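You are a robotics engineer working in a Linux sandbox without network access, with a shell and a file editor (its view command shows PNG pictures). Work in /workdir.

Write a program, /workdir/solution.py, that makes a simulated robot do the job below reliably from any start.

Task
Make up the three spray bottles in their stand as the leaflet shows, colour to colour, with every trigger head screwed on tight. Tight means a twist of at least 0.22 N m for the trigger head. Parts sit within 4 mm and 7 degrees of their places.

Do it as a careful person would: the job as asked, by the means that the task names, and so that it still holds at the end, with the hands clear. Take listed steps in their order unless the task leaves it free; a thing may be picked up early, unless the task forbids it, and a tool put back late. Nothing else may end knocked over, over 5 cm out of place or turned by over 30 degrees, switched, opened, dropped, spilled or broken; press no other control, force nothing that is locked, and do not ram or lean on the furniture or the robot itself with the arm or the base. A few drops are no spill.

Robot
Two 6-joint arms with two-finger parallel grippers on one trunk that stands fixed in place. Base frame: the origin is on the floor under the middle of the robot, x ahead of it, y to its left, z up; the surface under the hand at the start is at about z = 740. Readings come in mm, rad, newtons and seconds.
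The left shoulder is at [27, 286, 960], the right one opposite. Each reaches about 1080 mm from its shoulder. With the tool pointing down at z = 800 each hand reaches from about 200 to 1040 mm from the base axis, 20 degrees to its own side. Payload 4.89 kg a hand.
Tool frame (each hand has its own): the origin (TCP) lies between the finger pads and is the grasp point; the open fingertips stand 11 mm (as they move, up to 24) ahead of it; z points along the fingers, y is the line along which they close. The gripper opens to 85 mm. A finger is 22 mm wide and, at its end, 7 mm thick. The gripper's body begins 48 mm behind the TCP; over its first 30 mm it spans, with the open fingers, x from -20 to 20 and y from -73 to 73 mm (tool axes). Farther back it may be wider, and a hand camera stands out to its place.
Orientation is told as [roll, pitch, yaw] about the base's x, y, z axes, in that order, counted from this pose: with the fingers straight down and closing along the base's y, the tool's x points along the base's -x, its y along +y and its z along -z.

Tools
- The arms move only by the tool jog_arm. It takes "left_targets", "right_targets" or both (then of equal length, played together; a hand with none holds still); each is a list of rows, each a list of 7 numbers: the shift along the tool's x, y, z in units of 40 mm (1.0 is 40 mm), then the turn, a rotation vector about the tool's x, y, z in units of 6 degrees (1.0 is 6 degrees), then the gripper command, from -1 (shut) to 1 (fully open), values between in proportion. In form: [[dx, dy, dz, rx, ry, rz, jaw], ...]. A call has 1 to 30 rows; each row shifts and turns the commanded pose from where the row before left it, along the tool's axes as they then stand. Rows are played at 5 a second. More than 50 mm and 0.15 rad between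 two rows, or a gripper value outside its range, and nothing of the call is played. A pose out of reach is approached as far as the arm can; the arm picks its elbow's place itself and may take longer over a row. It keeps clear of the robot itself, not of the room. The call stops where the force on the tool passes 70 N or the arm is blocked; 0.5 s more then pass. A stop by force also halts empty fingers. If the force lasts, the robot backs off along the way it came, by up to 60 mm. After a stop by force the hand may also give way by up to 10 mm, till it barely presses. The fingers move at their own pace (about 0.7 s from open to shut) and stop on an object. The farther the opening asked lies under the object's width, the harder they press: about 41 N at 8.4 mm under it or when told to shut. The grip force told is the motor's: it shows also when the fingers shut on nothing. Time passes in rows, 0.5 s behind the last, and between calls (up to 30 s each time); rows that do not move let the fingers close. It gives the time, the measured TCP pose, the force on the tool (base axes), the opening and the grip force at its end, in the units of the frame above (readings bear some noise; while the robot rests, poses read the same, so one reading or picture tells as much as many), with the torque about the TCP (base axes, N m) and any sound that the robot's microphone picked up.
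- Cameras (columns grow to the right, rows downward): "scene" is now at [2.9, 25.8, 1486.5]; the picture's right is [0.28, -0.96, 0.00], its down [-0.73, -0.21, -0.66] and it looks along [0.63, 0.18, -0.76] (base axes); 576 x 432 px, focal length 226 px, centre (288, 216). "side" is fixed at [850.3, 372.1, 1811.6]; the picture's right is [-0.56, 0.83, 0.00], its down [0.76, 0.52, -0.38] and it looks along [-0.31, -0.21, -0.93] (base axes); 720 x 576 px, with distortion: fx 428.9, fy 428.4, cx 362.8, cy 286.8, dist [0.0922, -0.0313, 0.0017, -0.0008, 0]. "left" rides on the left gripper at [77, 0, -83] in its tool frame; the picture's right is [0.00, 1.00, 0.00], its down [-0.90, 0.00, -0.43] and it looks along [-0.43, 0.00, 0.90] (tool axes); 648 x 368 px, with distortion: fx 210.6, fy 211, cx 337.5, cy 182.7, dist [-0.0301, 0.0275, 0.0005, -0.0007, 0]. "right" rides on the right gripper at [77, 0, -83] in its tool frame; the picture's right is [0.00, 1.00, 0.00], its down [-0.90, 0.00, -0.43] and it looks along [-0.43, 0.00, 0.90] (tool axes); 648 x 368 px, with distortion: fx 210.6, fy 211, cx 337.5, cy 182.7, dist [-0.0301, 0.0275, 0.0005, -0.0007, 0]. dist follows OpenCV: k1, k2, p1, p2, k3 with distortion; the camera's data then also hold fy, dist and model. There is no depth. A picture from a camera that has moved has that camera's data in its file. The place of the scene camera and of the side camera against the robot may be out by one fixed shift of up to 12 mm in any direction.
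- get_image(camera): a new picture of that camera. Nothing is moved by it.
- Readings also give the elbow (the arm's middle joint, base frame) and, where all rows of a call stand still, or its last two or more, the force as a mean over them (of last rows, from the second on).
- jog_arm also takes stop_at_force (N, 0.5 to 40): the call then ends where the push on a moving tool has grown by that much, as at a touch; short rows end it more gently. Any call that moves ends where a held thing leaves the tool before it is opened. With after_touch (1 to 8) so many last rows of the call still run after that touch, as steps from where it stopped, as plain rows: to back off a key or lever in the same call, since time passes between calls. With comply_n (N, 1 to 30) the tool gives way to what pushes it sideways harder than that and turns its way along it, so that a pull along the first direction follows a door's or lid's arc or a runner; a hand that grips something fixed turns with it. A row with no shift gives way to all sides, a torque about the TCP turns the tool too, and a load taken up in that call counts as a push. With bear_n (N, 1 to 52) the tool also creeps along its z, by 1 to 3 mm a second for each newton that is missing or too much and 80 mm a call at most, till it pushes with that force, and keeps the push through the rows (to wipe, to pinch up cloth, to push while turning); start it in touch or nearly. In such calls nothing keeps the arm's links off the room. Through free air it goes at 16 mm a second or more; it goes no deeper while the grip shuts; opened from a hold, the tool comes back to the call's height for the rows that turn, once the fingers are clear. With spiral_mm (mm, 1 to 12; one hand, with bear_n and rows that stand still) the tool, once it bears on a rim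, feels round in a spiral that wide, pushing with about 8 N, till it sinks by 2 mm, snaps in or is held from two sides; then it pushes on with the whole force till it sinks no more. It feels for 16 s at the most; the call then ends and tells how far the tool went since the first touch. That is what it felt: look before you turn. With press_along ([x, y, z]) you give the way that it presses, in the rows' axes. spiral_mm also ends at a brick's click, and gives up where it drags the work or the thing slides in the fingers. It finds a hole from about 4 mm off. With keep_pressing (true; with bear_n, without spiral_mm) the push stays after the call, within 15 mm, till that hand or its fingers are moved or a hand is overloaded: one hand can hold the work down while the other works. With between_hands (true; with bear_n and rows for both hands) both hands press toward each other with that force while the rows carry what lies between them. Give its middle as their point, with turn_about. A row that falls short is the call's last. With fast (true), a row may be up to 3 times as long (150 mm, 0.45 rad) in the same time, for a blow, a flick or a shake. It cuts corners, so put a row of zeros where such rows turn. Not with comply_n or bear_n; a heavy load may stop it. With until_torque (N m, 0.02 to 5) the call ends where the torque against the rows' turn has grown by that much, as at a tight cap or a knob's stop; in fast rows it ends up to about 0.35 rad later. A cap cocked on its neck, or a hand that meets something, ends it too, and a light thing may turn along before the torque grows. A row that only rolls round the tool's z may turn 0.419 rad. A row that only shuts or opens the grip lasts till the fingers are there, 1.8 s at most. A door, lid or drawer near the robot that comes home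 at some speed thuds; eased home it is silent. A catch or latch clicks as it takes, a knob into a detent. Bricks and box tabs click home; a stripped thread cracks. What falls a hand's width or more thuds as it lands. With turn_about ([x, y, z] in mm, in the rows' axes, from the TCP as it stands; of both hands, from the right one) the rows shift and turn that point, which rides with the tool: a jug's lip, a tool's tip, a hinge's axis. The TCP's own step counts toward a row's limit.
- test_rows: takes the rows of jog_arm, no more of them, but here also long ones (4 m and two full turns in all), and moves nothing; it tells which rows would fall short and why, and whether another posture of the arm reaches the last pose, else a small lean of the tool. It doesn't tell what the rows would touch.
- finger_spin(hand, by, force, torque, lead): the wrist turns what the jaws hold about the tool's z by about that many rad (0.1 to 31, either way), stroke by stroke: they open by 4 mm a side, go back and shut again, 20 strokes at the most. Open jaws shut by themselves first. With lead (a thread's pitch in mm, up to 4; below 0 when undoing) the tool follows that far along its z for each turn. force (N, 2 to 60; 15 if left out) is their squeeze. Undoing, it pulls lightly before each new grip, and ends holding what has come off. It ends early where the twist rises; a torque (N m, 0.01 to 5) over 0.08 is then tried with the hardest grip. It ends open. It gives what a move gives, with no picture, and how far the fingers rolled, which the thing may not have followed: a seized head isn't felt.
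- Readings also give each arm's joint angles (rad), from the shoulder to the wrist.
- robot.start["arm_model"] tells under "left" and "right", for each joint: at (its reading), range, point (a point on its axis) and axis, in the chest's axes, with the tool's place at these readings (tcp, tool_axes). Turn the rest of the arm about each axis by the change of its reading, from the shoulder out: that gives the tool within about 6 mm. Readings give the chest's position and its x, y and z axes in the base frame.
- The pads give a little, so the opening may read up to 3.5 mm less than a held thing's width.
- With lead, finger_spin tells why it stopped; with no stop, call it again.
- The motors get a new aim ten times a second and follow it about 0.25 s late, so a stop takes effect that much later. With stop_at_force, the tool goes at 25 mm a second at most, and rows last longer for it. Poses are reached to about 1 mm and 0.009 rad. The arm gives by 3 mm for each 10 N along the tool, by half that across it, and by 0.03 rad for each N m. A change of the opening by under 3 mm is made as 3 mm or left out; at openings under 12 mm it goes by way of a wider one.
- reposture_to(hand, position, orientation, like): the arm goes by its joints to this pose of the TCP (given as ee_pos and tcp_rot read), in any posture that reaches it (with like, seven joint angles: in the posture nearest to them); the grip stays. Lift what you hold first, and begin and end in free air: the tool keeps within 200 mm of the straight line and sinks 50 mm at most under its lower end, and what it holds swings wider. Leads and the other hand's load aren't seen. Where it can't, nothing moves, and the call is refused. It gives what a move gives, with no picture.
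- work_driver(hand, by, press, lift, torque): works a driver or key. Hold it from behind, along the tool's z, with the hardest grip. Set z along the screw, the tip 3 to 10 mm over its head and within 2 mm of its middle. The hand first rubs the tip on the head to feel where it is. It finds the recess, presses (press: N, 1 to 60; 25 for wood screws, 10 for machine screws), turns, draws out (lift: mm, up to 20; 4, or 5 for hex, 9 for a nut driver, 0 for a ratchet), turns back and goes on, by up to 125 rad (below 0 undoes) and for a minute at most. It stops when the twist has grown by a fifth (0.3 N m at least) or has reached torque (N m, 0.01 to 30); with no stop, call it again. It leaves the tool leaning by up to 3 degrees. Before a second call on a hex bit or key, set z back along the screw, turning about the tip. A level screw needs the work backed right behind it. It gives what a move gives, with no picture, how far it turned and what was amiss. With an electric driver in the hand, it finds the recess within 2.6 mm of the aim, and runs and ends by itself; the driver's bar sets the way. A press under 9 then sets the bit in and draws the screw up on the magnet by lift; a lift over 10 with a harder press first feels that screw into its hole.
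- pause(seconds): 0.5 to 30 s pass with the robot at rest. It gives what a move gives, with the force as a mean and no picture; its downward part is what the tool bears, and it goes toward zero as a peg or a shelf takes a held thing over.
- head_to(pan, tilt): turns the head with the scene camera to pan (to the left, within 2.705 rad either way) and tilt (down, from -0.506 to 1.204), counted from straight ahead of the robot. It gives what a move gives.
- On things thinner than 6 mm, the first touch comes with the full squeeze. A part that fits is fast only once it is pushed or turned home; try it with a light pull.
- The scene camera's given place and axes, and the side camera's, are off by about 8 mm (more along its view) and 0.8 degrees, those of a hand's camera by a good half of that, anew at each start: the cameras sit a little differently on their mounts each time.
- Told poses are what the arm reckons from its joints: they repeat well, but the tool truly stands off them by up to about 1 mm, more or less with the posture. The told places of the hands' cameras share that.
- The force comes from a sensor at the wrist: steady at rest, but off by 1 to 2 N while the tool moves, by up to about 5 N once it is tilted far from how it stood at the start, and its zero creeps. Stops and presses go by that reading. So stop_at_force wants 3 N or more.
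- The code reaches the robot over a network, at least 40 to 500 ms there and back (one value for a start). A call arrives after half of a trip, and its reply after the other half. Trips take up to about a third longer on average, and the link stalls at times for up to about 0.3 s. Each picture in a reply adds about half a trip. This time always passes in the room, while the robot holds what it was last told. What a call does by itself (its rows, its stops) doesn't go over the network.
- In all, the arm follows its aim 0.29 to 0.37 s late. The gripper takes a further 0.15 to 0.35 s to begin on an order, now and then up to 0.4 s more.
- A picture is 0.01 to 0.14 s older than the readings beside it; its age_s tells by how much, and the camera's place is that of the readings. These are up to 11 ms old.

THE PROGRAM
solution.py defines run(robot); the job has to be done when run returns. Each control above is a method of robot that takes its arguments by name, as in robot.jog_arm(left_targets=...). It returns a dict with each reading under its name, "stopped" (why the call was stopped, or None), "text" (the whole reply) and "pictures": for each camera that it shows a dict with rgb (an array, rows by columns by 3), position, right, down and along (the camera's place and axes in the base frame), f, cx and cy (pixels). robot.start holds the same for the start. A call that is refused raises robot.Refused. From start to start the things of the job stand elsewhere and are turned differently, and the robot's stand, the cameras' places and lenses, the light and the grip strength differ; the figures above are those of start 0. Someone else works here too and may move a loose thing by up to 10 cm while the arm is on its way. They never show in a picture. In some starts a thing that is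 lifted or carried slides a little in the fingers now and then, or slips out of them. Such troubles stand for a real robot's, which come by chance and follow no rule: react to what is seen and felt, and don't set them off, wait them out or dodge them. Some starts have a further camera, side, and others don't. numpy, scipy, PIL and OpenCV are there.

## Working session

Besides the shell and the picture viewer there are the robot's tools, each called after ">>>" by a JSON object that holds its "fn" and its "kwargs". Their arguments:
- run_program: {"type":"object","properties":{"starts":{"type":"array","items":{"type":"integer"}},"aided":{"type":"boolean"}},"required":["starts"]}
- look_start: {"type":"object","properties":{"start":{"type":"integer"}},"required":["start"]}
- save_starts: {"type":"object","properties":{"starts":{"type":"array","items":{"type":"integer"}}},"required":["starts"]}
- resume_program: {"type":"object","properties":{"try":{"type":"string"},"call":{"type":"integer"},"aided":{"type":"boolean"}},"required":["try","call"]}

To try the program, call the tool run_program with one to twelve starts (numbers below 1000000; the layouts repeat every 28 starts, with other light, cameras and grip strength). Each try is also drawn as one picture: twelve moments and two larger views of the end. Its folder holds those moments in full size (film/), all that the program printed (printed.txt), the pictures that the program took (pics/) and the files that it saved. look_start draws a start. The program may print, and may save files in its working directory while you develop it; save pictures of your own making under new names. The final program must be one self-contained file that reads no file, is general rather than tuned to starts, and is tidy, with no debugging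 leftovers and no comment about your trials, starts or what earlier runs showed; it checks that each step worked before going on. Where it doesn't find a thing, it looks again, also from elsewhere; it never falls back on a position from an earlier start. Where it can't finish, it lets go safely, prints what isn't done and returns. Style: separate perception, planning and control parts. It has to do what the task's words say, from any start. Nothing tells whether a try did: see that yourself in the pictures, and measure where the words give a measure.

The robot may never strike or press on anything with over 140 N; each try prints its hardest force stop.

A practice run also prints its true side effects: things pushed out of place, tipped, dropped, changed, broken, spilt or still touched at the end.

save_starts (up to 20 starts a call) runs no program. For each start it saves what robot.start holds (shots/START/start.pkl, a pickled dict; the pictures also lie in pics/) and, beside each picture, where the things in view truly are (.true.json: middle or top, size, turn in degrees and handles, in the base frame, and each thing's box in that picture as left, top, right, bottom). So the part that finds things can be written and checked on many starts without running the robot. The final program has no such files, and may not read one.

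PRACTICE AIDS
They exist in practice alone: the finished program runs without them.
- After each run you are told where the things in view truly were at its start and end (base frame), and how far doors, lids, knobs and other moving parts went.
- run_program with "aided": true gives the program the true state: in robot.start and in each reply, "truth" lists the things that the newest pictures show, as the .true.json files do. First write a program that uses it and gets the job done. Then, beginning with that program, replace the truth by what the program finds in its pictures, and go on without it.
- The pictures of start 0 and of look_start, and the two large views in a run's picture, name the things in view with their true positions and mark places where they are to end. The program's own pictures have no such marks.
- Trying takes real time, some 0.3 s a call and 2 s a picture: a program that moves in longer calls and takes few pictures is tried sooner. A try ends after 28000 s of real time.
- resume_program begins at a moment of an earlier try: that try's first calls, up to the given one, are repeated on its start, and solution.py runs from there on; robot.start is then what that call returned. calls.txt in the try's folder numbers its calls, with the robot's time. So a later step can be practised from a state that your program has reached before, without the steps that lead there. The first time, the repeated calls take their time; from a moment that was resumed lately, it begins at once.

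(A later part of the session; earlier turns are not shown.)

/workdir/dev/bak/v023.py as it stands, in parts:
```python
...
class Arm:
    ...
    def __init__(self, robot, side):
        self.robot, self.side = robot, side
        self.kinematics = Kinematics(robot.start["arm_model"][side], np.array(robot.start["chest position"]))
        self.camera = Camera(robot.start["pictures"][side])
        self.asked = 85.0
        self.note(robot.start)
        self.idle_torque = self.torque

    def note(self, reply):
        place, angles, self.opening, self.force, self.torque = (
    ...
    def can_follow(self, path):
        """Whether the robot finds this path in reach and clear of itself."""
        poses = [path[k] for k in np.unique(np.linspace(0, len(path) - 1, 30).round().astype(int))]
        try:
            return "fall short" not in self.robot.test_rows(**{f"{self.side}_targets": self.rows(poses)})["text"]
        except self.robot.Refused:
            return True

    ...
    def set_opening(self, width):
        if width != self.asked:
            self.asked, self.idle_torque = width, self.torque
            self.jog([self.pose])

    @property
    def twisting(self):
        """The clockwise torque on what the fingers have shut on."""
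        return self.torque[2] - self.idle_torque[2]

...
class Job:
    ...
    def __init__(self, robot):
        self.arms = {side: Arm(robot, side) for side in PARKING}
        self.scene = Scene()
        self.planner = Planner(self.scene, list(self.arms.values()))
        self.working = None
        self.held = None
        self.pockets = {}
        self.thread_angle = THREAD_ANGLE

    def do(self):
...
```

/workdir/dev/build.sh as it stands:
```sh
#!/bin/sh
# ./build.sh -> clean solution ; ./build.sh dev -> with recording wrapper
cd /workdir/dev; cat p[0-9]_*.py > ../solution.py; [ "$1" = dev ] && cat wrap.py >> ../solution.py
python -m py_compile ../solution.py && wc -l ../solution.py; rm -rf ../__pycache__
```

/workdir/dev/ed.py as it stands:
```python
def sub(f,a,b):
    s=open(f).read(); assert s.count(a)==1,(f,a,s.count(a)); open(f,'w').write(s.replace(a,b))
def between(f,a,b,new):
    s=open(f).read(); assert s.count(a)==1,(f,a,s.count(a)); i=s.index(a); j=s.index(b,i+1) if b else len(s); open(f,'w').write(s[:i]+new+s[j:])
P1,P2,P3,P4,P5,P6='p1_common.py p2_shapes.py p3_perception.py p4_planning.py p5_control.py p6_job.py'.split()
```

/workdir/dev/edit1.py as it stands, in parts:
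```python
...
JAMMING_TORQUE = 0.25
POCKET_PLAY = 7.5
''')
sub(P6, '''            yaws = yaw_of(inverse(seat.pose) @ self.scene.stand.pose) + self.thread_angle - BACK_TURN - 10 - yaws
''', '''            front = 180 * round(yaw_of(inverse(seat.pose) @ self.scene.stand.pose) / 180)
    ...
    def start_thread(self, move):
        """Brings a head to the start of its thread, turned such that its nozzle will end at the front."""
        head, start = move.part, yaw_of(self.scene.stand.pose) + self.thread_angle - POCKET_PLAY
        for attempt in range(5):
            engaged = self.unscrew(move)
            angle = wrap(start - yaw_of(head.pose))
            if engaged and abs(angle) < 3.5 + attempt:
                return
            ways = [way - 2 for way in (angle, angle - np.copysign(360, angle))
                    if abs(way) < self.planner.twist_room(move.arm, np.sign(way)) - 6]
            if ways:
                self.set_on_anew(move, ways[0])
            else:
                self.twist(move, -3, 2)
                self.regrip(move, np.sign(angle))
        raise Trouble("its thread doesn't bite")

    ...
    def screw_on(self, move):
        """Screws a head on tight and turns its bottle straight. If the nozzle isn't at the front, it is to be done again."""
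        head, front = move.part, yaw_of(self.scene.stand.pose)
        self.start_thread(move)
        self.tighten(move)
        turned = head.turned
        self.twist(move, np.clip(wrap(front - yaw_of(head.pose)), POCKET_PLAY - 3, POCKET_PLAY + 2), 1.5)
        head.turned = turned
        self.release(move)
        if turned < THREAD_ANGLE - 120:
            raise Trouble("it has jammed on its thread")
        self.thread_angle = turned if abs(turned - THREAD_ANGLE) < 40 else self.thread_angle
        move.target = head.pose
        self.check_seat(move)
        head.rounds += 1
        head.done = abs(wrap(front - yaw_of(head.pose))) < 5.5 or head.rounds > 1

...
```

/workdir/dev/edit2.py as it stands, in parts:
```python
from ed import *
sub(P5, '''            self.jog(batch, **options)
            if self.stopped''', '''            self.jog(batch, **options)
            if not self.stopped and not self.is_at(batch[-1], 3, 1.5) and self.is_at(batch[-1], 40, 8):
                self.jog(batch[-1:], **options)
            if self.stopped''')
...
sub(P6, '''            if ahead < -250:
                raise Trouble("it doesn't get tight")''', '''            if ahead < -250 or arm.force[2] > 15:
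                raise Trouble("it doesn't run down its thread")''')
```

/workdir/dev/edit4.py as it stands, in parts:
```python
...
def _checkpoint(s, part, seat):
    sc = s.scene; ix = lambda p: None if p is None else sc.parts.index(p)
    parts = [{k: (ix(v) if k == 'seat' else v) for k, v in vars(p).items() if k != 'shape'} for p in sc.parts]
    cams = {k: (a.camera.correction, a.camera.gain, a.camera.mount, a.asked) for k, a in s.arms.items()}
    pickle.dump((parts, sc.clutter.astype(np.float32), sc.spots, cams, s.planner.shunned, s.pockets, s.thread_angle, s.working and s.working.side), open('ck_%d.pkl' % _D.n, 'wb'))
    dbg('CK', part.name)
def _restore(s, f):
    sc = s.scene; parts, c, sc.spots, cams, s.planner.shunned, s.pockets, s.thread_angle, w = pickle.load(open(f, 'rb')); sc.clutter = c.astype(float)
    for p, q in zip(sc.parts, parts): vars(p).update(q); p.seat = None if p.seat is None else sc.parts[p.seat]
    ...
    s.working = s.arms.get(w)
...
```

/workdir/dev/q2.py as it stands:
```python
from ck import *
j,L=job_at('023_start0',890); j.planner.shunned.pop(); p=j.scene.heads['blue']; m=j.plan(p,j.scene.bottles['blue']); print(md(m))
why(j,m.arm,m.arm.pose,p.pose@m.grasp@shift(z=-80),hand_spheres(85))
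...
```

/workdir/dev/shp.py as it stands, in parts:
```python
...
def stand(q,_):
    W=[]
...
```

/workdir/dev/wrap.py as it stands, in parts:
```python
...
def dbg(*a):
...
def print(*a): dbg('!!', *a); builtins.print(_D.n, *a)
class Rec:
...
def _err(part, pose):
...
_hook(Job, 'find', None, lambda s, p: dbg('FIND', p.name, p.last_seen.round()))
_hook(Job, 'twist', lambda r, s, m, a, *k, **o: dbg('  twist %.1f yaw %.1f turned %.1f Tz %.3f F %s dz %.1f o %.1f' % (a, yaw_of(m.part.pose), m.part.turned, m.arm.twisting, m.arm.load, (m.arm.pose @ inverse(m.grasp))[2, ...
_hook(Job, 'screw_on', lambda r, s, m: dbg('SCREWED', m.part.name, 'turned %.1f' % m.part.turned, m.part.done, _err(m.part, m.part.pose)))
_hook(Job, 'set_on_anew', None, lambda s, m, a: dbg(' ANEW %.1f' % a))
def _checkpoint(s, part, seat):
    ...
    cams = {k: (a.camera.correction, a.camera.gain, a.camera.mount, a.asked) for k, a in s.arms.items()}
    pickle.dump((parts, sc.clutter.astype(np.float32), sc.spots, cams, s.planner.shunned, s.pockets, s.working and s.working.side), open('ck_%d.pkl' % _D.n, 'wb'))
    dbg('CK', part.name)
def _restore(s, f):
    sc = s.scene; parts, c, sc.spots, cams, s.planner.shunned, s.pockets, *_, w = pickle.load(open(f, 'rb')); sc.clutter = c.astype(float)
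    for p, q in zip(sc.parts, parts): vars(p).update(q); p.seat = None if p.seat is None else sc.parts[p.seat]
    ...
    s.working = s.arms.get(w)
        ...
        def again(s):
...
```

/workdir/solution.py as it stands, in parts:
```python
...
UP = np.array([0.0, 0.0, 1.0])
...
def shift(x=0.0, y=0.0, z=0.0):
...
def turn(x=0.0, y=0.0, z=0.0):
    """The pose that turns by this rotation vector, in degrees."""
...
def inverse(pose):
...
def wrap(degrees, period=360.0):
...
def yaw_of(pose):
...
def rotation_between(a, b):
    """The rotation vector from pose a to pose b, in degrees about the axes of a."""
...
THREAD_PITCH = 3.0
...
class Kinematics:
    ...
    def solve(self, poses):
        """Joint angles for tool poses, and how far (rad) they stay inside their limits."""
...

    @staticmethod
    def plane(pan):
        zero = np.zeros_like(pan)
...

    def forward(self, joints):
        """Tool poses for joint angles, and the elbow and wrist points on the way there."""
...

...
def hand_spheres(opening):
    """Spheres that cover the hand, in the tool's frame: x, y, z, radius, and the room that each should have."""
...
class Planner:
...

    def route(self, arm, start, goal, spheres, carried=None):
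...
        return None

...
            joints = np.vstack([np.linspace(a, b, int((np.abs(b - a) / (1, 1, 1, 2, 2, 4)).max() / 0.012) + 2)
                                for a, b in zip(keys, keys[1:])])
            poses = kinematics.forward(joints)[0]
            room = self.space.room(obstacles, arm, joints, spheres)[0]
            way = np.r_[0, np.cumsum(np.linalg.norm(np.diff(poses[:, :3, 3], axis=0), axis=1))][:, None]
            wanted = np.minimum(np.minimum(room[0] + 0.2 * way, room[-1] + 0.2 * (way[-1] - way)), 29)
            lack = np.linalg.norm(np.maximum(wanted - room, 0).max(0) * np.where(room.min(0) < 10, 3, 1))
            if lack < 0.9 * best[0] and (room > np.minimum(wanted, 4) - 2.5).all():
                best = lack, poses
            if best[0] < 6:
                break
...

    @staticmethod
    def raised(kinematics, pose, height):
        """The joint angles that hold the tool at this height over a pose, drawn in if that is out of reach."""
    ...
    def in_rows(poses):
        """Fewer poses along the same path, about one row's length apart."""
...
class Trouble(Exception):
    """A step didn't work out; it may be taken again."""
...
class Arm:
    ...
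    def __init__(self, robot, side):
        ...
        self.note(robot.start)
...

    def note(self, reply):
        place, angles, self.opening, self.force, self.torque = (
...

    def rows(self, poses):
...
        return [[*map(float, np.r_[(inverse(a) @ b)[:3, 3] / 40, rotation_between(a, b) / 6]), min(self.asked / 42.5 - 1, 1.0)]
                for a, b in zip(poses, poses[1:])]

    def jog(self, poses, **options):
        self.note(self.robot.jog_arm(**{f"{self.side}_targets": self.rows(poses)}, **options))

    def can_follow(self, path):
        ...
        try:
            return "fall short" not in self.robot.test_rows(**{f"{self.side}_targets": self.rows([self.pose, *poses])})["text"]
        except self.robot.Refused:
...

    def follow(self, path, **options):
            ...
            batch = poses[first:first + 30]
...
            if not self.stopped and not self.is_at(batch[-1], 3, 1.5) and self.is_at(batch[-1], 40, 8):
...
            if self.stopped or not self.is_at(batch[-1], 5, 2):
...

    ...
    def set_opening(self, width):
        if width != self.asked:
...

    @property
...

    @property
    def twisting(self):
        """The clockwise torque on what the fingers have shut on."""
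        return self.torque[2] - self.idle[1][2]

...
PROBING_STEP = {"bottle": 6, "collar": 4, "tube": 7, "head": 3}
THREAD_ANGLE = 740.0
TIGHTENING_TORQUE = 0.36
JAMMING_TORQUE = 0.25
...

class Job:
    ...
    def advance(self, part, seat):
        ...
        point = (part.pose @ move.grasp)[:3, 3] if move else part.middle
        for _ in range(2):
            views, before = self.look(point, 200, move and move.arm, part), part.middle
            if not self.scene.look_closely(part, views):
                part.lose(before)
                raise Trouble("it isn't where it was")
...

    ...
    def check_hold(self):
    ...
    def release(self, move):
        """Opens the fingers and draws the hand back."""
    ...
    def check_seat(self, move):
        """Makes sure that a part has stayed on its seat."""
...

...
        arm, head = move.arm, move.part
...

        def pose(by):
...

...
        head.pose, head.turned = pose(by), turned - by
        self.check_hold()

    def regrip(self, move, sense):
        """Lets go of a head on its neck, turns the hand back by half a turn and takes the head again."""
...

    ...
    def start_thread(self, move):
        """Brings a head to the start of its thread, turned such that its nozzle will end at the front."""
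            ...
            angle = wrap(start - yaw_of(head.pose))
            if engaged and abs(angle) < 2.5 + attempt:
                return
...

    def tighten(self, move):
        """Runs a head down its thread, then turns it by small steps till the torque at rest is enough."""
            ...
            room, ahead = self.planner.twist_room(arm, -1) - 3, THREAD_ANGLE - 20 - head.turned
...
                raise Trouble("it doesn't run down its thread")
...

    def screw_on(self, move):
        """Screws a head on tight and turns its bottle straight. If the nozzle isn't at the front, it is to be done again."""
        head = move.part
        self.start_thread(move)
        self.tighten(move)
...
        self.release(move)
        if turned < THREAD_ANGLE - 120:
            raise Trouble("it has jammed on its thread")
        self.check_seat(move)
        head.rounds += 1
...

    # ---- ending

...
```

```bash
cd /workdir/dev; cat > edit5.py <<'E'
from ed import *
between(P4, "    def route(self, arm, start", "    @staticmethod\n    def raised(", '''    def route(self, arm, start, goal, spheres, carried=None):
        """Tool poses that lead to a goal; None if there is no room. If need be, they leave or arrive along the tool's z."""
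        obstacles = self.space.obstacles(carried)
        for leave, arrive in (0, 0), (0, 90), (90, 0), (90, 90), (160, 160):
            ends = np.array([start, start @ shift(z=-leave), goal @ shift(z=-arrive), goal])
            if not leave + arrive or arm.kinematics.solve(ends[1:3])[1].min() > 0:
                poses = self.arch(obstacles, arm, ends, spheres)
                if poses is not None:
                    return self.in_rows(poses)
        return None

    def arch(self, obstacles, arm, ends, spheres):
        """Tool poses through four given ones, with the joints turning evenly: up from the second, down to the third."""
        kinematics, best = arm.kinematics, (np.inf, None)
        fixed = kinematics.solve(ends)[0]
        for height in ends[1:3, 2, 3].min() + np.array([0, 40, 80, 120, 170, 220, 280, 340, 400]):
            keys = [*fixed[:2], *(self.raised(kinematics, end, height) for end in ends[1:3]), *fixed[2:]]
            joints = np.vstack([np.linspace(a, b, int((np.abs(b - a) / (1, 1, 1, 2, 2, 4)).max() / 0.012) + 2)
                                for a, b in zip(keys, keys[1:])])
            poses = kinematics.forward(joints)[0]
            room = self.space.room(obstacles, arm, joints, spheres)[0]
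            way = np.r_[0, np.cumsum(np.linalg.norm(np.diff(poses[:, :3, 3], axis=0), axis=1))][:, None]
            wanted = np.minimum(np.minimum(room[0] + 0.2 * way, room[-1] + 0.2 * (way[-1] - way)), 29)
            lack = np.linalg.norm(np.maximum(wanted - room, 0).max(0) * np.where(room.min(0) < 10, 3, 1))
            if lack < 0.9 * best[0] and (room > np.minimum(wanted, 4) - 2.5).all():
                best = lack, poses
            if best[0] < 6:
                break
        return best[1]

''')
sub(P5, '''        self.idle_torque = self.torque

    def note''', '''        self.idle = self.force, self.torque

    def note''')
sub(P5, '''    def rows(self, poses):
        """The rows that lead from the present pose through these."""
        return [[*map(float, np.r_[(inverse(a) @ b)[:3, 3] / 40, rotation_between(a, b) / 6]), min(self.asked / 42.5 - 1, 1.0)]
                for a, b in zip([self.pose, *poses], poses)]

    def jog(self, poses, **options):
''', '''    def rows(self, poses):
        """The rows that make the steps from each of these poses to the next."""
        return [[*map(float, np.r_[(inverse(a) @ b)[:3, 3] / 40, rotation_between(a, b) / 6]), min(self.asked / 42.5 - 1, 1.0)]
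                for a, b in zip(poses, poses[1:])]

    def jog(self, poses, **options):
''')
sub(P5, "self.rows(poses)})[\"text\"]", "self.rows([self.pose, *poses])})[\"text\"]")
sub(P5, "            self.jog(batch, **options)\n", "            self.jog([self.pose, *batch], **options)\n")
sub(P5, "self.jog(batch[-1:], **options)", "self.jog([self.pose, batch[-1]], **options)")
sub(P5, '''            self.asked, self.idle_torque = width, self.torque
            self.jog([self.pose])
''', '''            self.asked, self.idle = width, (self.force, self.torque)
            self.jog([self.pose, self.pose])

    @property
    def load(self):
        """The force from what the fingers have shut on."""
        return self.force - self.idle[0]
''')
sub(P5, "self.torque[2] - self.idle_torque[2]", "self.torque[2] - self.idle[1][2]")
between(P6, "    def twist(self, move", "    def regrip(self", '''    def twist(self, move, angle, step, pitch=THREAD_PITCH, **options):
        """Turns the held head about its neck and along its thread, giving way to its push; below zero is on."""
        arm, head = move.arm, move.part
        before, turned = head.pose, head.turned
        give = np.clip(0.12 * (arm.load - np.clip(arm.load, -1.5, 1.5)), -1, 1)

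        def pose(by):
            sunk = np.clip([turned, turned - by], 0, THREAD_ANGLE) * pitch / 360
            return shift(*give + (sunk[0] - sunk[1]) * UP) @ before @ turn(z=by)

        poses = [before, *map(pose, np.linspace(0, angle, int(abs(angle) / step) + 2)[1:])]
        arm.jog(np.array(poses) @ move.grasp, **options)
        by = angle / 2 + wrap(yaw_of(arm.pose @ inverse(move.grasp)) - yaw_of(before) - angle / 2)
        head.pose, head.turned = pose(by), turned - by
        self.check_hold()

''')
sub(P6, '''        for _ in range(2):
            head.turned = -400.0
            self.twist(move, angle / 2, 8, until_torque=JAMMING_TORQUE)
''', '''        for _ in range(2):
            self.twist(move, angle / 2, 8, pitch=0, until_torque=JAMMING_TORQUE)
''')
sub(P6, "        self.thread_angle = THREAD_ANGLE\n", "")
sub(P6, "        self.thread_angle = turned if abs(turned - THREAD_ANGLE) < 40 else self.thread_angle\n", "")
s = open(P6).read().replace('self.thread_angle', 'THREAD_ANGLE'); open(P6, 'w').write(s)
sub(P6, "POCKET_PLAY = 7.5", "POCKET_PLAY = 6.0")
sub(P6, "abs(angle) < 3.5 + attempt", "abs(angle) < 2.5 + attempt")
sub(P6, "            if ahead < -250 or arm.force[2] > 15:", "            if ahead < -230:")
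between(P6, "    def screw_on(self, move):", "    # ---- ending", '''    def screw_on(self, move):
        """Screws a head on tight and turns its bottle straight. If the nozzle isn't at the front, it is to be done again."""
        head = move.part
        self.start_thread(move)
        self.tighten(move)
        turned, askew = head.turned, wrap(yaw_of(head.pose) + POCKET_PLAY - yaw_of(self.scene.stand.pose))
        self.twist(move, POCKET_PLAY - np.clip(askew / 2, -3, 3), 1.5, pitch=0)
        head.turned, move.target = turned, head.pose
        self.release(move)
        if turned < THREAD_ANGLE - 120:
            raise Trouble("it has jammed on its thread")
        self.check_seat(move)
        head.rounds += 1
        head.done = abs(askew) < 6 or head.rounds > 2

''')
W = 'wrap.py'
sub(W, "'turned %.1f next %.1f' % (m.part.turned, s.thread_angle), m.part.done, _err(m.part, m.part.pose), _err(m.part.seat, m.part.seat.pose))", "'turned %.1f' % m.part.turned, m.part.done, _err(m.part, m.part.pose))")
sub(W, "s.pockets, s.thread_angle, s.working and", "s.pockets, s.working and")
sub(W, "s.pockets, s.thread_angle, w = pickle", "s.pockets, *_, w = pickle")
sub(W, "m.arm.twisting, m.arm.force,", "m.arm.twisting, m.arm.load,")
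sub(W, "lambda r, s, m: print('SCREWED'", "lambda r, s, m: dbg('SCREWED'")
E
python edit5.py; grep -n "jog(" p*.py; ./build.sh dev; cat >> q2.py <<'E'
print(len(j.planner.route(m.arm,m.arm.pose,p.pose@m.grasp@shift(z=-80),hand_spheres(85))))
E
OMP_NUM_THREADS=1 python q2.py | tail -1; python -m pyflakes ../solution.py 2>&1 | head; cat lay.txt | cut -c1-200 | head -30
```

```text
p5_control.py:56:    def jog(self, poses, **options):
p5_control.py:75:            self.jog([self.pose, *batch], **options)
p5_control.py:77:                self.jog([self.pose, batch[-1]], **options)
p5_control.py:99:            self.jog([self.pose, self.pose])
p6_job.py:401:        arm.jog(np.array(poses) @ move.grasp, **options)
1976 ../solution.py
28
python3.13: No module named pyflakes
== 0 4 [608.1, 145.8, 1089.2] [567.2, -264.7, 1114.4] [0.283, 0.855]
 | bottle(604,227,763 y-91 t0) | counter(446,251,826 y86 t0) | dip(475,-194,835 y-90 t0) (571,-194) (666,-195) | glass(796,571,826 y160 t0) | spray(849,214,873 y-92 t0) | trigger(439,121,757 y55 t94) 
== 1 4 [540.4, 150.0, 1083.3] [581.0, -380.2, 1067.3] [0.22, 0.986]
   ?? {'name': 'yellow display tray left inner wall', 'centre': [655.0, -431.0, 741.0], 'handles': [[655.0, -412.0, 741.0]], 'moves': 'turns', 'axis': [1.0, 0.0, 0.0], 'pivot': [655.0, -457.0, 741.0],
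 | bottle(522,159,763 y-89 t0) | counter(386,285,826 y7 t0) | dip(357,-233,835 y-86 t0) (452,-226) (546,-220) | glass(417,205,826 y141 t0) | trigger(330,57,757 y-140 t94) (445,-120,782 y-176 t0) (638,
== 2 4 [474.5, 0.1, 1139.9] [398.9, -439.9, 1114.2] [0.237, 1.037]
 | bottle(448,60,763 y-92 t0) | counter(390,633,762 y-162 t90) | dip(322,-315,835 y-86 t0) (417,-307) (511,-300) | glass(564,263,834 y-89 t0) | spray(746,49,873 y-102 t0) | trigger(412,-248,764 y-86 t
== 3 4 [555.3, 71.7, 1072.5] [623.2, -493.4, 1075.6] [0.23, 0.963]
   ?? {'name': 'yellow display tray left outer wall', 'centre': [655.0, -490.0, 741.0], 'moves': 'turns', 'axis': [1.0, 0.0, 0.0], 'pivot': [655.0, -517.0, 741.0], 'now': 0.0, 'shut_open': [90.0, 0.0]
   ?? {'name': 'yellow display tray left wall top', 'centre': [655.0, -460.0, 741.0], 'moves': 'turns', 'axis': [1.0, 0.0, 0.0], 'pivot': [655.0, -464.0, 741.0], 'now': 0.0, 'shut_open': [90.0, 0.0]}
 | bottle(540,154,763 y-90 t0) | counter(300,264,826 y-27 t0) | dip(381,-236,835 y-87 t0) (476,-231) (571,-227) | glass(695,586,826 y-176 t0) | trigger(307,-230,759 y-177 t84) (484,-160,782 y-75 t0) (
== 4 4 [559.9, 25.0, 1076.1] [643.4, -475.8, 1064.4] [0.234, 0.895]
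   ?? {'name': 'yellow display tray left inner wall', 'centre': [705.0, -531.0, 741.0], 'handles': [[705.0, -513.0, 741.0]], 'moves': 'turns', 'axis': [1.0, 0.0, 0.0], 'pivot': [705.0, -557.0, 741.0],
 | bottle(511,39,763 y-46 t0) | counter(338,576,772 y17 t91) | dip(440,-300,835 y-90 t0) (535,-300) (630,-300) | glass(758,318,826 y113 t0) | trigger(385,-169,762 y-169 t105) (535,-194,782 y180 t0) (7
== 5 4 [613.0, 246.1, 1137.0] [478.6, -291.1, 1136.6] [0.37, 0.983]
 | bottle(509,220,763 y-92 t0) | counter(364,195,826 y172 t0) | dip(343,-193,835 y-89 t0) (438,-190) (533,-188) | glass(571,471,834 y-32 t0) | spray(734,173,873 y-98 t0) | trigger(295,-31,762 y115 t10
== 6 4 [473.6, 23.0, 1118.5] [585.8, -372.0, 1121.6] [0.173, 0.909]
   ?? {'name': 'yellow display tray left inner wall', 'centre': [655.0, -481.0, 741.0], 'handles': [[655.0, -462.0, 741.0]], 'moves': 'turns', 'axis': [1.0, 0.0, 0.0], 'pivot': [655.0, -507.0, 741.0],
 | bottle(541,118,763 y100 t0) | counter(316,265,826 y-79 t0) | dip(379,-272,835 y-94 t0) (474,-279) (569,-286) | glass(808,482,826 y-159 t0) | trigger(301,19,757 y163 t94) (482,-173,782 y176 t0) (673
== 7 4 [474.1, 18.4, 1110.2] [490.4, -486.6, 1043.9] [0.007, 1.004]
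   ?? {'name': 'yellow display tray left front ear', 'centre': [561.0, -589.0, 741.0], 'handles': [[565.0, -563.0, 741.0]], 'moves': 'turns', 'axis': [1.0, 0.0, 0.0], 'pivot': [559.0, -620.0, 741.0], 
 | bottle(484,70,763 y-91 t0) | counter(418,294,834 y138 t0) | dip(377,-303,835 y-87 t0) (473,-297) (567,-291) | glass(710,421,762 y-83 t90) | trigger(286,-173,760 y-148 t89) (369,-387,757 y-103 t87) 
== 8 4 [619.5, 271.5, 1129.6] [539.5, -153.1, 1038.2] [0.36, 0.951]
 | bottle(549,249,763 y-93 t0) | counter(326,426,826 y10 t0) | dip(390,-100,835 y-90 t0) (485,-100) (580,-100) | glass(587,787,765 y162 t88) | trigger(485,-40,764 y-90 t0) (326,128,757 y159 t94) (429,
== 9 4 [569.8, 211.3, 1042.9] [637.5, -278.4, 1086.3] [0.278, 0.892]
 | bottle(641,158,763 y-91 t0) | counter(665,674,762 y146 t90) | dip(465,-207,835 y-86 t0) (560,-200) (655,-193) | glass(455,585,826 y-17 t0) | trigger(556,-140,764 y-86 t0) (553,-94,782 y-176 t0) (64
== 10 4 [602.6, 219.9, 1063.2] [534.5, -262.9, 1040.3] [0.337, 0.942]
 | bottle(590,151,763 y-99 t0) | counter(474,606,826 y-48 t0) | dip(415,-213,835 y-91 t0) (510,-214) (605,-215) | glass(816,429,772 y-97 t91) | trigger(511,-154,764 y-91 t0) (360,-114,762 y176 t105) (
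== 11 4 [547.6, 116.5, 1085.9] [523.9, -359.7, 1102.0] [0.154, 0.963]
 | bottle(525,111,763 y-93 t0) | counter(584,640,772 y-154 t91) | dip(406,-287,835 y-93 t0) (501,-292) (596,-298) | glass(616,195,826 y91 t0) | spray(767,116,873 y-94 t0) | trigger(318,-314,760 y174 t
```

>>> {"fn": "run_program", "kwargs": {"starts": [39,55,37,40,50,32,53,54], "aided": true}}

```text
start 39: the program did not end by itself; ended at 103 s after 106 calls; force stops 0; side effects: none; picture: runs/024_start39/film.png
truly, at the start (base frame, mm): bottle stand middle [525.0, 111.0, 763.0], turned -93.0 degrees; washroom refill bottle middle [485.0, 455.0, 834.0], turned -90.0 degrees; warning collar middle [360.0, 304.0, 752.0], turned 163.0 degrees; dip tube middle [406.0, -287.0, 835.0], turned -93.0 degrees; glass refill bottle middle [616.0, 195.0, 826.0], turned 91.0 degrees; warning collar middle [587.0, 322.0, 753.0], turned -164.0 degrees; dip tube middle [501.0, -292.0, 835.0], turned -93.0 degrees; counter refill bottle middle [583.0, 641.0, 772.0], turned -154.0 degrees; warning collar middle [347.0, 377.0, 753.0], turned 106.0 degrees; dip tube middle [596.0, -298.0, 835.0], turned -93.0 degrees; trigger head middle [318.0, -314.0, 760.0], turned 174.0 degrees; trigger head middle [402.0, 170.0, 757.0], turned 45.0 degrees; trigger head middle [460.0, -226.0, 765.0], turned 0.0 degrees; spray leaflet middle [767.0, 116.0, 873.0], turned -94.0 degrees; cistern block box middle [610.0, -385.0, 781.0], turned -86.0 degrees; trigger board middle [504.0, -232.0, 764.0], turned -93.0 degrees
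truly, at the end (base frame, mm): bottle stand middle [525.0, 111.0, 763.0], turned -93.0 degrees; washroom refill bottle middle [485.0, 455.0, 834.0], turned -90.0 degrees; warning collar middle [360.0, 304.0, 752.0], turned 163.0 degrees; dip tube middle [406.0, -287.0, 835.0], turned -93.0 degrees; glass refill bottle middle [616.0, 195.0, 826.0], turned 91.0 degrees; warning collar middle [587.0, 322.0, 753.0], turned -164.0 degrees; dip tube middle [501.0, -292.0, 835.0], turned -93.0 degrees; counter refill bottle middle [583.0, 641.0, 772.0], turned -154.0 degrees; warning collar middle [347.0, 377.0, 753.0], turned 106.0 degrees; dip tube middle [596.0, -298.0, 835.0], turned -93.0 degrees; trigger head middle [318.0, -314.0, 760.0], turned 174.0 degrees; trigger head middle [402.0, 170.0, 757.0], turned 45.0 degrees; trigger head middle [460.0, -226.0, 765.0], turned 0.0 degrees; bottle board middle [485.0, 410.0, 748.0], turned -90.0 degrees; small toilet cleaner bottle middle [665.0, 651.0, 829.0], turned 78.0 degrees; bleach ticket middle [532.0, 722.0, 771.0], turned -90.0 degrees
truly, parts that move: yellow display tray left inner wall turns from 90 (shut) to 0 (open) degrees: 0 at the start, 0 to 0 on the way, 0 at the end; yellow display tray front wall turns from 90 (shut) to 0 (open) degrees: 0 at the start, 0 to 0 on the way, 0 at the end

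start 55: the program did not end by itself; ended at 138 s after 106 calls; force stops 0; side effects: none; picture: runs/024_start55/film.png
truly, at the start (base frame, mm): bottle stand middle [499.0, 228.0, 763.0], turned -91.0 degrees; washroom refill bottle middle [435.0, 555.0, 834.0], turned -90.0 degrees; warning collar middle [398.0, 172.0, 745.0], turned -81.0 degrees; dip tube middle [309.0, -173.0, 835.0], turned -96.0 degrees; glass refill bottle middle [687.0, 460.0, 773.0], turned -122.0 degrees; warning collar middle [401.0, 264.0, 745.0], turned 66.0 degrees; dip tube middle [403.0, -184.0, 835.0], turned -96.0 degrees; counter refill bottle middle [400.0, 726.0, 762.0], turned -149.0 degrees; warning collar middle [253.0, 461.0, 745.0], turned -82.0 degrees; dip tube middle [498.0, -194.0, 835.0], turned -96.0 degrees; trigger head middle [593.0, -166.0, 760.0], turned -31.0 degrees; trigger head middle [270.0, 6.0, 759.0], turned 84.0 degrees; trigger head middle [438.0, -98.0, 782.0], turned -168.0 degrees; spray leaflet middle [755.0, 239.0, 873.0], turned -86.0 degrees; cistern block box middle [560.0, -285.0, 781.0], turned -86.0 degrees; cistern block box middle [650.0, -280.0, 781.0], turned -96.0 degrees
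truly, at the end (base frame, mm): bottle stand middle [499.0, 228.0, 763.0], turned -91.0 degrees; washroom refill bottle middle [435.0, 555.0, 834.0], turned -90.0 degrees; warning collar middle [398.0, 172.0, 745.0], turned -81.0 degrees; dip tube middle [309.0, -173.0, 835.0], turned -96.0 degrees; glass refill bottle middle [687.0, 460.0, 773.0], turned -122.0 degrees; warning collar middle [401.0, 264.0, 745.0], turned 66.0 degrees; dip tube middle [403.0, -184.0, 835.0], turned -96.0 degrees; counter refill bottle middle [400.0, 726.0, 762.0], turned -149.0 degrees; warning collar middle [253.0, 461.0, 745.0], turned -82.0 degrees; dip tube middle [498.0, -194.0, 835.0], turned -96.0 degrees; trigger head middle [593.0, -166.0, 760.0], turned -31.0 degrees; trigger head middle [270.0, 6.0, 759.0], turned 84.0 degrees; trigger head middle [438.0, -98.0, 782.0], turned -168.0 degrees; bottle board middle [435.0, 510.0, 748.0], turned -90.0 degrees; cistern block box middle [510.0, -875.0, 781.0], turned -87.0 degrees; small toilet cleaner bottle middle [616.0, 751.0, 829.0], turned 78.0 degrees
truly, parts that move: yellow display tray left front ear turns from 90 (shut) to 0 (open) degrees: 0 at the start, 0 to 0 on the way, 0 at the end; yellow display tray left inner wall turns from 90 (shut) to 0 (open) degrees: 0 at the start, 0 to 0 on the way, 0 at the end; yellow display tray right front ear turns from 90 (shut) to 0 (open) degrees: 0 at the start, 0 to 0 on the way, 0 at the end; yellow display tray front wall turns from 90 (shut) to 0 (open) degrees: 0 at the start, 0 to 0 on the way, 0 at the end

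start 37: the program ran to its end; ended at 1477 s after 744 calls; force stops 0; side effects: none; picture: runs/024_start37/film.png
truly, at the start (base frame, mm): bottle stand middle [641.0, 158.0, 763.0], turned -91.0 degrees; washroom refill bottle middle [535.0, 419.0, 834.0], turned -141.0 degrees; warning collar middle [419.0, 195.0, 745.0], turned 174.0 degrees; dip tube middle [465.0, -207.0, 835.0], turned -86.0 degrees; glass refill bottle middle [455.0, 585.0, 826.0], turned -17.0 degrees; warning collar middle [522.0, 144.0, 745.0], turned -92.0 degrees; dip tube middle [560.0, -200.0, 835.0], turned -86.0 degrees; counter refill bottle middle [665.0, 674.0, 762.0], turned 146.0 degrees; warning collar middle [654.0, 432.0, 753.0], turned 8.0 degrees; dip tube middle [655.0, -193.0, 835.0], turned -86.0 degrees; trigger head middle [647.0, -87.0, 782.0], turned -176.0 degrees; trigger head middle [742.0, -183.0, 760.0], turned 4.0 degrees; trigger head middle [553.0, -94.0, 782.0], turned -176.0 degrees; trigger board middle [556.0, -140.0, 764.0], turned -86.0 degrees; cistern block box middle [710.0, -335.0, 781.0], turned -86.0 degrees; bottle board middle [570.0, 446.0, 748.0], turned -88.0 degrees
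truly, at the end (base frame, mm): bottle stand middle [641.0, 158.0, 763.0], turned -91.0 degrees; washroom refill bottle middle [643.0, 273.0, 839.0], turned -92.0 degrees; warning collar middle [643.0, 274.0, 899.0], turned 172.0 degrees; dip tube middle [638.0, 44.0, 854.0], turned -73.0 degrees; glass refill bottle middle [641.0, 159.0, 839.0], turned -92.0 degrees; warning collar middle [641.0, 160.0, 899.0], turned -92.0 degrees; dip tube middle [642.0, 159.0, 854.0], turned -60.0 degrees; counter refill bottle middle [638.0, 44.0, 839.0], turned -92.0 degrees; warning collar middle [638.0, 43.0, 899.0], turned -16.0 degrees; dip tube middle [643.0, 272.0, 854.0], turned -53.0 degrees; trigger head middle [627.0, 273.0, 940.0], turned -92.0 degrees; trigger head middle [625.0, 159.0, 940.0], turned -91.0 degrees; trigger head middle [622.0, 44.0, 940.0], turned -91.0 degrees
truly, parts that move: yellow display tray left front ear turns from 90 (shut) to 0 (open) degrees: 0 at the start, 0 to 0 on the way, 0 at the end; yellow display tray left inner wall turns from 90 (shut) to 0 (open) degrees: 0 at the start, 0 to 0 on the way, 0 at the end; yellow display tray front wall turns from 90 (shut) to 0 (open) degrees: 0 at the start, 0 to 0 on the way, 0 at the end; yellow display tray right front ear turns from 90 (shut) to 0 (open) degrees: 0 at the start, 0 to 0 on the way, 0 at the end
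744 All three bottles are made up.
calls 744 robot s 1477 real s 2034

start 40: the program did not end by itself; ended at 100 s after 106 calls; force stops 0; side effects: none; picture: runs/024_start40/film.png
truly, at the start (base frame, mm): bottle stand middle [509.0, 214.0, 763.0], turned -93.0 degrees; washroom refill bottle middle [435.0, 555.0, 834.0], turned -90.0 degrees; warning collar middle [329.0, 402.0, 751.0], turned 129.0 degrees; dip tube middle [301.0, -151.0, 835.0], turned -91.0 degrees; glass refill bottle middle [696.0, 515.0, 762.0], turned 127.0 degrees; warning collar middle [277.0, 546.0, 752.0], turned 99.0 degrees; dip tube middle [396.0, -152.0, 835.0], turned -91.0 degrees; counter refill bottle middle [663.0, 578.0, 826.0], turned 18.0 degrees; warning collar middle [359.0, 205.0, 745.0], turned -106.0 degrees; dip tube middle [491.0, -154.0, 835.0], turned -91.0 degrees; trigger head middle [513.0, -52.0, 782.0], turned 1.0 degrees; trigger head middle [265.0, 42.0, 758.0], turned 63.0 degrees; trigger head middle [438.0, -30.0, 765.0], turned -149.0 degrees; cistern block box middle [650.0, -280.0, 781.0], turned -96.0 degrees; cistern block box middle [560.0, -285.0, 781.0], turned -86.0 degrees; yellow display tray left inner wall middle [605.0, -381.0, 741.0], turned to 0.0 degrees (shut 90.0, open 0.0)
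truly, at the end (base frame, mm): bottle stand middle [509.0, 214.0, 763.0], turned -93.0 degrees; washroom refill bottle middle [435.0, 555.0, 834.0], turned -90.0 degrees; warning collar middle [329.0, 402.0, 751.0], turned 129.0 degrees; dip tube middle [301.0, -151.0, 835.0], turned -91.0 degrees; glass refill bottle middle [696.0, 515.0, 762.0], turned 127.0 degrees; warning collar middle [277.0, 546.0, 752.0], turned 99.0 degrees; dip tube middle [396.0, -152.0, 835.0], turned -91.0 degrees; counter refill bottle middle [663.0, 578.0, 826.0], turned 18.0 degrees; warning collar middle [359.0, 205.0, 745.0], turned -106.0 degrees; dip tube middle [491.0, -154.0, 835.0], turned -91.0 degrees; trigger head middle [513.0, -52.0, 782.0], turned 1.0 degrees; trigger head middle [265.0, 42.0, 758.0], turned 63.0 degrees; trigger head middle [438.0, -30.0, 765.0], turned -149.0 degrees; bottle board middle [435.0, 510.0, 748.0], turned -90.0 degrees; small toilet cleaner bottle middle [615.0, 751.0, 829.0], turned 78.0 degrees; cistern block box middle [510.0, -875.0, 781.0], turned -87.0 degrees
truly, parts that move: yellow display tray left inner wall turns from 90 (shut) to 0 (open) degrees: 0 at the start, 0 to 0 on the way, 0 at the end; yellow display tray left front ear turns from 90 (shut) to 0 (open) degrees: 0 at the start, 0 to 0 on the way, 0 at the end; yellow display tray left back ear turns from 90 (shut) to 0 (open) degrees: 0 at the start, 0 to 0 on the way, 0 at the end; yellow display tray front wall turns from 90 (shut) to 0 (open) degrees: 0 at the start, 0 to 0 on the way, 0 at the end; yellow display tray right front ear turns from 90 (shut) to 0 (open) degrees: 0 at the start, 0 to 0 on the way, 0 at the end

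start 50: the program ran to its end; ended at 1043 s after 605 calls; force stops 0; side effects: none; picture: runs/024_start50/film.png
truly, at the start (base frame, mm): bottle stand middle [583.0, 105.0, 763.0], turned -88.0 degrees; washroom refill bottle middle [574.0, 447.0, 834.0], turned -87.0 degrees; warning collar middle [473.0, -23.0, 745.0], turned 55.0 degrees; dip tube middle [510.0, -293.0, 835.0], turned -87.0 degrees; glass refill bottle middle [826.0, 465.0, 826.0], turned 88.0 degrees; warning collar middle [732.0, 462.0, 751.0], turned -78.0 degrees; dip tube middle [605.0, -288.0, 835.0], turned -87.0 degrees; counter refill bottle middle [496.0, 177.0, 762.0], turned 17.0 degrees; warning collar middle [693.0, 292.0, 750.0], turned 31.0 degrees; dip tube middle [700.0, -284.0, 835.0], turned -87.0 degrees; trigger head middle [795.0, -199.0, 757.0], turned 3.0 degrees; trigger head middle [456.0, -171.0, 762.0], turned 140.0 degrees; trigger head middle [599.0, -182.0, 782.0], turned -177.0 degrees; cistern block box middle [710.0, -385.0, 781.0], turned -86.0 degrees; cistern block box middle [800.0, -380.0, 781.0], turned -96.0 degrees; yellow display tray left front ear middle [661.0, -539.0, 741.0], turned to 0.0 degrees (shut 90.0, open 0.0)
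truly, at the end (base frame, mm): bottle stand middle [583.0, 105.0, 763.0], turned -88.0 degrees; washroom refill bottle middle [578.0, 220.0, 839.0], turned -88.0 degrees; warning collar middle [588.0, -10.0, 899.0], turned 51.0 degrees; dip tube middle [577.0, 220.0, 854.0], turned -57.0 degrees; glass refill bottle middle [583.0, 104.0, 839.0], turned 94.0 degrees; warning collar middle [582.0, 104.0, 899.0], turned -116.0 degrees; dip tube middle [588.0, -9.0, 854.0], turned -54.0 degrees; counter refill bottle middle [587.0, -10.0, 839.0], turned 92.0 degrees; warning collar middle [578.0, 220.0, 899.0], turned 36.0 degrees; dip tube middle [720.0, 80.0, 748.0], turned -40.0 degrees; trigger head middle [795.0, -199.0, 757.0], turned 3.0 degrees; trigger head middle [456.0, -171.0, 762.0], turned 141.0 degrees; trigger head middle [599.0, -182.0, 782.0], turned -177.0 degrees
truly, parts that move: yellow display tray left front ear turns from 90 (shut) to 0 (open) degrees: 0 at the start, 0 to 0 on the way, 0 at the end
533 tube: it isn't plainly on its seat; trying again
565 tube: no room to take it; trying again
573 tube: no room to take it; trying again
580 tube: no room to take it; trying again
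588 tube: no room to take it; trying again
595 tube: no room to take it; trying again
602 tube: no room to take it; trying again
602 Giving up: the tubes could not all be fitted
605 Not done: red head, blue head, green head, tube
calls 605 robot s 1043 real s 1502

start 32: the program ran to its end; ended at 2029 s after 1066 calls; force stops 0; side effects: none; picture: runs/024_start32/film.png
truly, at the start (base frame, mm): bottle stand middle [511.0, 39.0, 763.0], turned -46.0 degrees; washroom refill bottle middle [535.0, 405.0, 834.0], turned -90.0 degrees; warning collar middle [651.0, 250.0, 751.0], turned -177.0 degrees; dip tube middle [440.0, -300.0, 835.0], turned -90.0 degrees; glass refill bottle middle [758.0, 318.0, 826.0], turned 113.0 degrees; warning collar middle [631.0, 469.0, 751.0], turned 32.0 degrees; dip tube middle [535.0, -300.0, 835.0], turned -90.0 degrees; counter refill bottle middle [338.0, 576.0, 772.0], turned 17.0 degrees; warning collar middle [438.0, 235.0, 745.0], turned 169.0 degrees; dip tube middle [630.0, -300.0, 835.0], turned -90.0 degrees; trigger head middle [729.0, -327.0, 759.0], turned 46.0 degrees; trigger head middle [385.0, -169.0, 762.0], turned -169.0 degrees; trigger head middle [535.0, -193.0, 782.0], turned -180.0 degrees; cistern block box middle [660.0, -435.0, 781.0], turned -86.0 degrees; spray leaflet middle [828.0, 23.0, 873.0], turned -86.0 degrees; yellow display tray left front ear middle [611.0, -589.0, 741.0], turned to 0.0 degrees (shut 90.0, open 0.0)
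truly, at the end (base frame, mm): bottle stand middle [511.0, 39.0, 763.0], turned -46.0 degrees; washroom refill bottle middle [431.0, 121.0, 839.0], turned -46.0 degrees; warning collar middle [593.0, -44.0, 899.0], turned 167.0 degrees; dip tube middle [591.0, -45.0, 854.0], turned -72.0 degrees; glass refill bottle middle [512.0, 39.0, 839.0], turned 134.0 degrees; warning collar middle [512.0, 40.0, 899.0], turned -33.0 degrees; dip tube middle [513.0, 39.0, 854.0], turned -43.0 degrees; counter refill bottle middle [592.0, -44.0, 839.0], turned -47.0 degrees; warning collar middle [431.0, 121.0, 899.0], turned 159.0 degrees; dip tube middle [431.0, 121.0, 854.0], turned -54.0 degrees; trigger head middle [419.0, 110.0, 940.0], turned -47.0 degrees; trigger head middle [500.0, 28.0, 940.0], turned -46.0 degrees; trigger head middle [580.0, -55.0, 940.0], turned -46.0 degrees; bathroom cleaner ticket middle [586.0, 768.0, 771.0], turned -90.0 degrees; bleach ticket middle [586.0, 672.0, 771.0], turned -90.0 degrees
truly, parts that move: yellow display tray left front ear turns from 90 (shut) to 0 (open) degrees: 0 at the start, 0 to 0 on the way, 0 at the end; yellow display tray front wall turns from 90 (shut) to 0 (open) degrees: 0 at the start, 0 to 0 on the way, 0 at the end; yellow display tray left inner wall turns from 90 (shut) to 0 (open) degrees: 0 at the start, 0 to 0 on the way, 0 at the end
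531 green head: it doesn't go in; trying again
636 green head: it doesn't go in; trying again
933 green head: it doesn't go in; trying again
1066 All three bottles are made up.
calls 1066 robot s 2028 real s 2845

start 53: the program ran to its end; ended at 1481 s after 759 calls; force stops 0; side effects: none; picture: runs/024_start53/film.png
truly, at the start (base frame, mm): bottle stand middle [631.0, 265.0, 763.0], turned 109.0 degrees; washroom refill bottle middle [624.0, 519.0, 834.0], turned -74.0 degrees; warning collar middle [426.0, 634.0, 751.0], turned 147.0 degrees; dip tube middle [466.0, -98.0, 835.0], turned -94.0 degrees; glass refill bottle middle [834.0, 612.0, 762.0], turned -100.0 degrees; warning collar middle [662.0, 680.0, 750.0], turned 31.0 degrees; dip tube middle [561.0, -105.0, 835.0], turned -94.0 degrees; counter refill bottle middle [466.0, 302.0, 826.0], turned 32.0 degrees; warning collar middle [522.0, 707.0, 745.0], turned -72.0 degrees; dip tube middle [656.0, -112.0, 835.0], turned -94.0 degrees; trigger head middle [471.0, 193.0, 757.0], turned 126.0 degrees; trigger head middle [393.0, -17.0, 758.0], turned 176.0 degrees; trigger head middle [569.0, 1.0, 782.0], turned 176.0 degrees; spray leaflet middle [865.0, 220.0, 873.0], turned -92.0 degrees; bottle board middle [585.0, 560.0, 748.0], turned -90.0 degrees; cistern block box middle [710.0, -235.0, 781.0], turned -86.0 degrees
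truly, at the end (base frame, mm): bottle stand middle [631.0, 265.0, 763.0], turned 109.0 degrees; washroom refill bottle middle [669.0, 156.0, 839.0], turned -71.0 degrees; warning collar middle [593.0, 373.0, 899.0], turned 106.0 degrees; dip tube middle [593.0, 373.0, 854.0], turned -48.0 degrees; glass refill bottle middle [630.0, 265.0, 839.0], turned 108.0 degrees; warning collar middle [669.0, 156.0, 899.0], turned -11.0 degrees; dip tube middle [669.0, 155.0, 854.0], turned -78.0 degrees; counter refill bottle middle [593.0, 373.0, 839.0], turned 109.0 degrees; warning collar middle [630.0, 265.0, 899.0], turned -104.0 degrees; dip tube middle [630.0, 265.0, 854.0], turned -82.0 degrees; trigger head middle [685.0, 161.0, 940.0], turned 110.0 degrees; trigger head middle [646.0, 271.0, 940.0], turned 111.0 degrees; trigger head middle [609.0, 378.0, 940.0], turned 110.0 degrees
truly, parts that move: yellow display tray left front ear turns from 90 (shut) to 0 (open) degrees: 0 at the start, 0 to 0 on the way, 0 at the end; yellow display tray front wall turns from 90 (shut) to 0 (open) degrees: 0 at the start, 0 to 0 on the way, 0 at the end; yellow display tray left inner wall turns from 90 (shut) to 0 (open) degrees: 0 at the start, 0 to 0 on the way, 0 at the end
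759 All three bottles are made up.
calls 759 robot s 1481 real s 2043

start 54: the program ran to its end; ended at 1024 s after 544 calls; force stops 0; side effects: none; picture: runs/024_start54/film.png
truly, at the start (base frame, mm): bottle stand middle [415.0, 70.0, 763.0], turned -110.0 degrees; washroom refill bottle middle [435.0, 405.0, 834.0], turned -90.0 degrees; warning collar middle [240.0, 319.0, 745.0], turned -63.0 degrees; dip tube middle [314.0, -319.0, 835.0], turned -96.0 degrees; glass refill bottle middle [758.0, 318.0, 826.0], turned 8.0 degrees; warning collar middle [665.0, 318.0, 745.0], turned -140.0 degrees; dip tube middle [408.0, -328.0, 835.0], turned -96.0 degrees; counter refill bottle middle [391.0, 280.0, 834.0], turned -171.0 degrees; warning collar middle [256.0, 456.0, 745.0], turned 157.0 degrees; dip tube middle [503.0, -337.0, 835.0], turned -96.0 degrees; trigger head middle [517.0, -198.0, 765.0], turned 84.0 degrees; trigger head middle [242.0, -217.0, 759.0], turned -176.0 degrees; trigger head middle [390.0, -248.0, 782.0], turned -166.0 degrees; cistern block box middle [560.0, -435.0, 781.0], turned -86.0 degrees; yellow display tray left front ear middle [511.0, -589.0, 741.0], turned to 0.0 degrees (shut 90.0, open 0.0); spray leaflet middle [736.0, 43.0, 873.0], turned -87.0 degrees
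truly, at the end (base frame, mm): bottle stand middle [415.0, 70.0, 763.0], turned -110.0 degrees; washroom refill bottle middle [453.0, 178.0, 839.0], turned -110.0 degrees; warning collar middle [415.0, 68.0, 899.0], turned -118.0 degrees; dip tube middle [314.0, -319.0, 835.0], turned -96.0 degrees; glass refill bottle middle [415.0, 69.0, 839.0], turned -110.0 degrees; warning collar middle [377.0, -38.0, 899.0], turned 176.0 degrees; dip tube middle [408.0, -328.0, 835.0], turned -96.0 degrees; counter refill bottle middle [376.0, -38.0, 839.0], turned 70.0 degrees; warning collar middle [517.0, 239.0, 746.0], turned 96.0 degrees; dip tube middle [503.0, -337.0, 835.0], turned -96.0 degrees; trigger head middle [517.0, -198.0, 765.0], turned 84.0 degrees; trigger head middle [242.0, -217.0, 759.0], turned -176.0 degrees; trigger head middle [390.0, -248.0, 782.0], turned -166.0 degrees; bleach ticket middle [486.0, 672.0, 771.0], turned -90.0 degrees; small bathroom cleaner bottle middle [616.0, 778.0, 829.0], turned 96.0 degrees; floor cleaner ticket middle [534.0, 768.0, 771.0], turned -90.0 degrees
truly, parts that move: yellow display tray left front ear turns from 90 (shut) to 0 (open) degrees: 0 at the start, 0 to 0 on the way, 0 at the end; yellow display tray front wall turns from 90 (shut) to 0 (open) degrees: 0 at the start, 0 to 0 on the way, 0 at the end
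273 collar: it slipped out of the fingers; trying again
317 collar: the grip failed; trying again
360 collar: it isn't where it was; trying again
394 collar: it isn't where it was; trying again
488 collar: it doesn't go in; trying again
520 collar: the grip failed; trying again
542 collar: the hand met something; trying again
542 Giving up: the collars could not all be fitted
544 Not done: red head, blue head, green head, collar, tube, tube, tube
calls 544 robot s 1024 real s 1362
```

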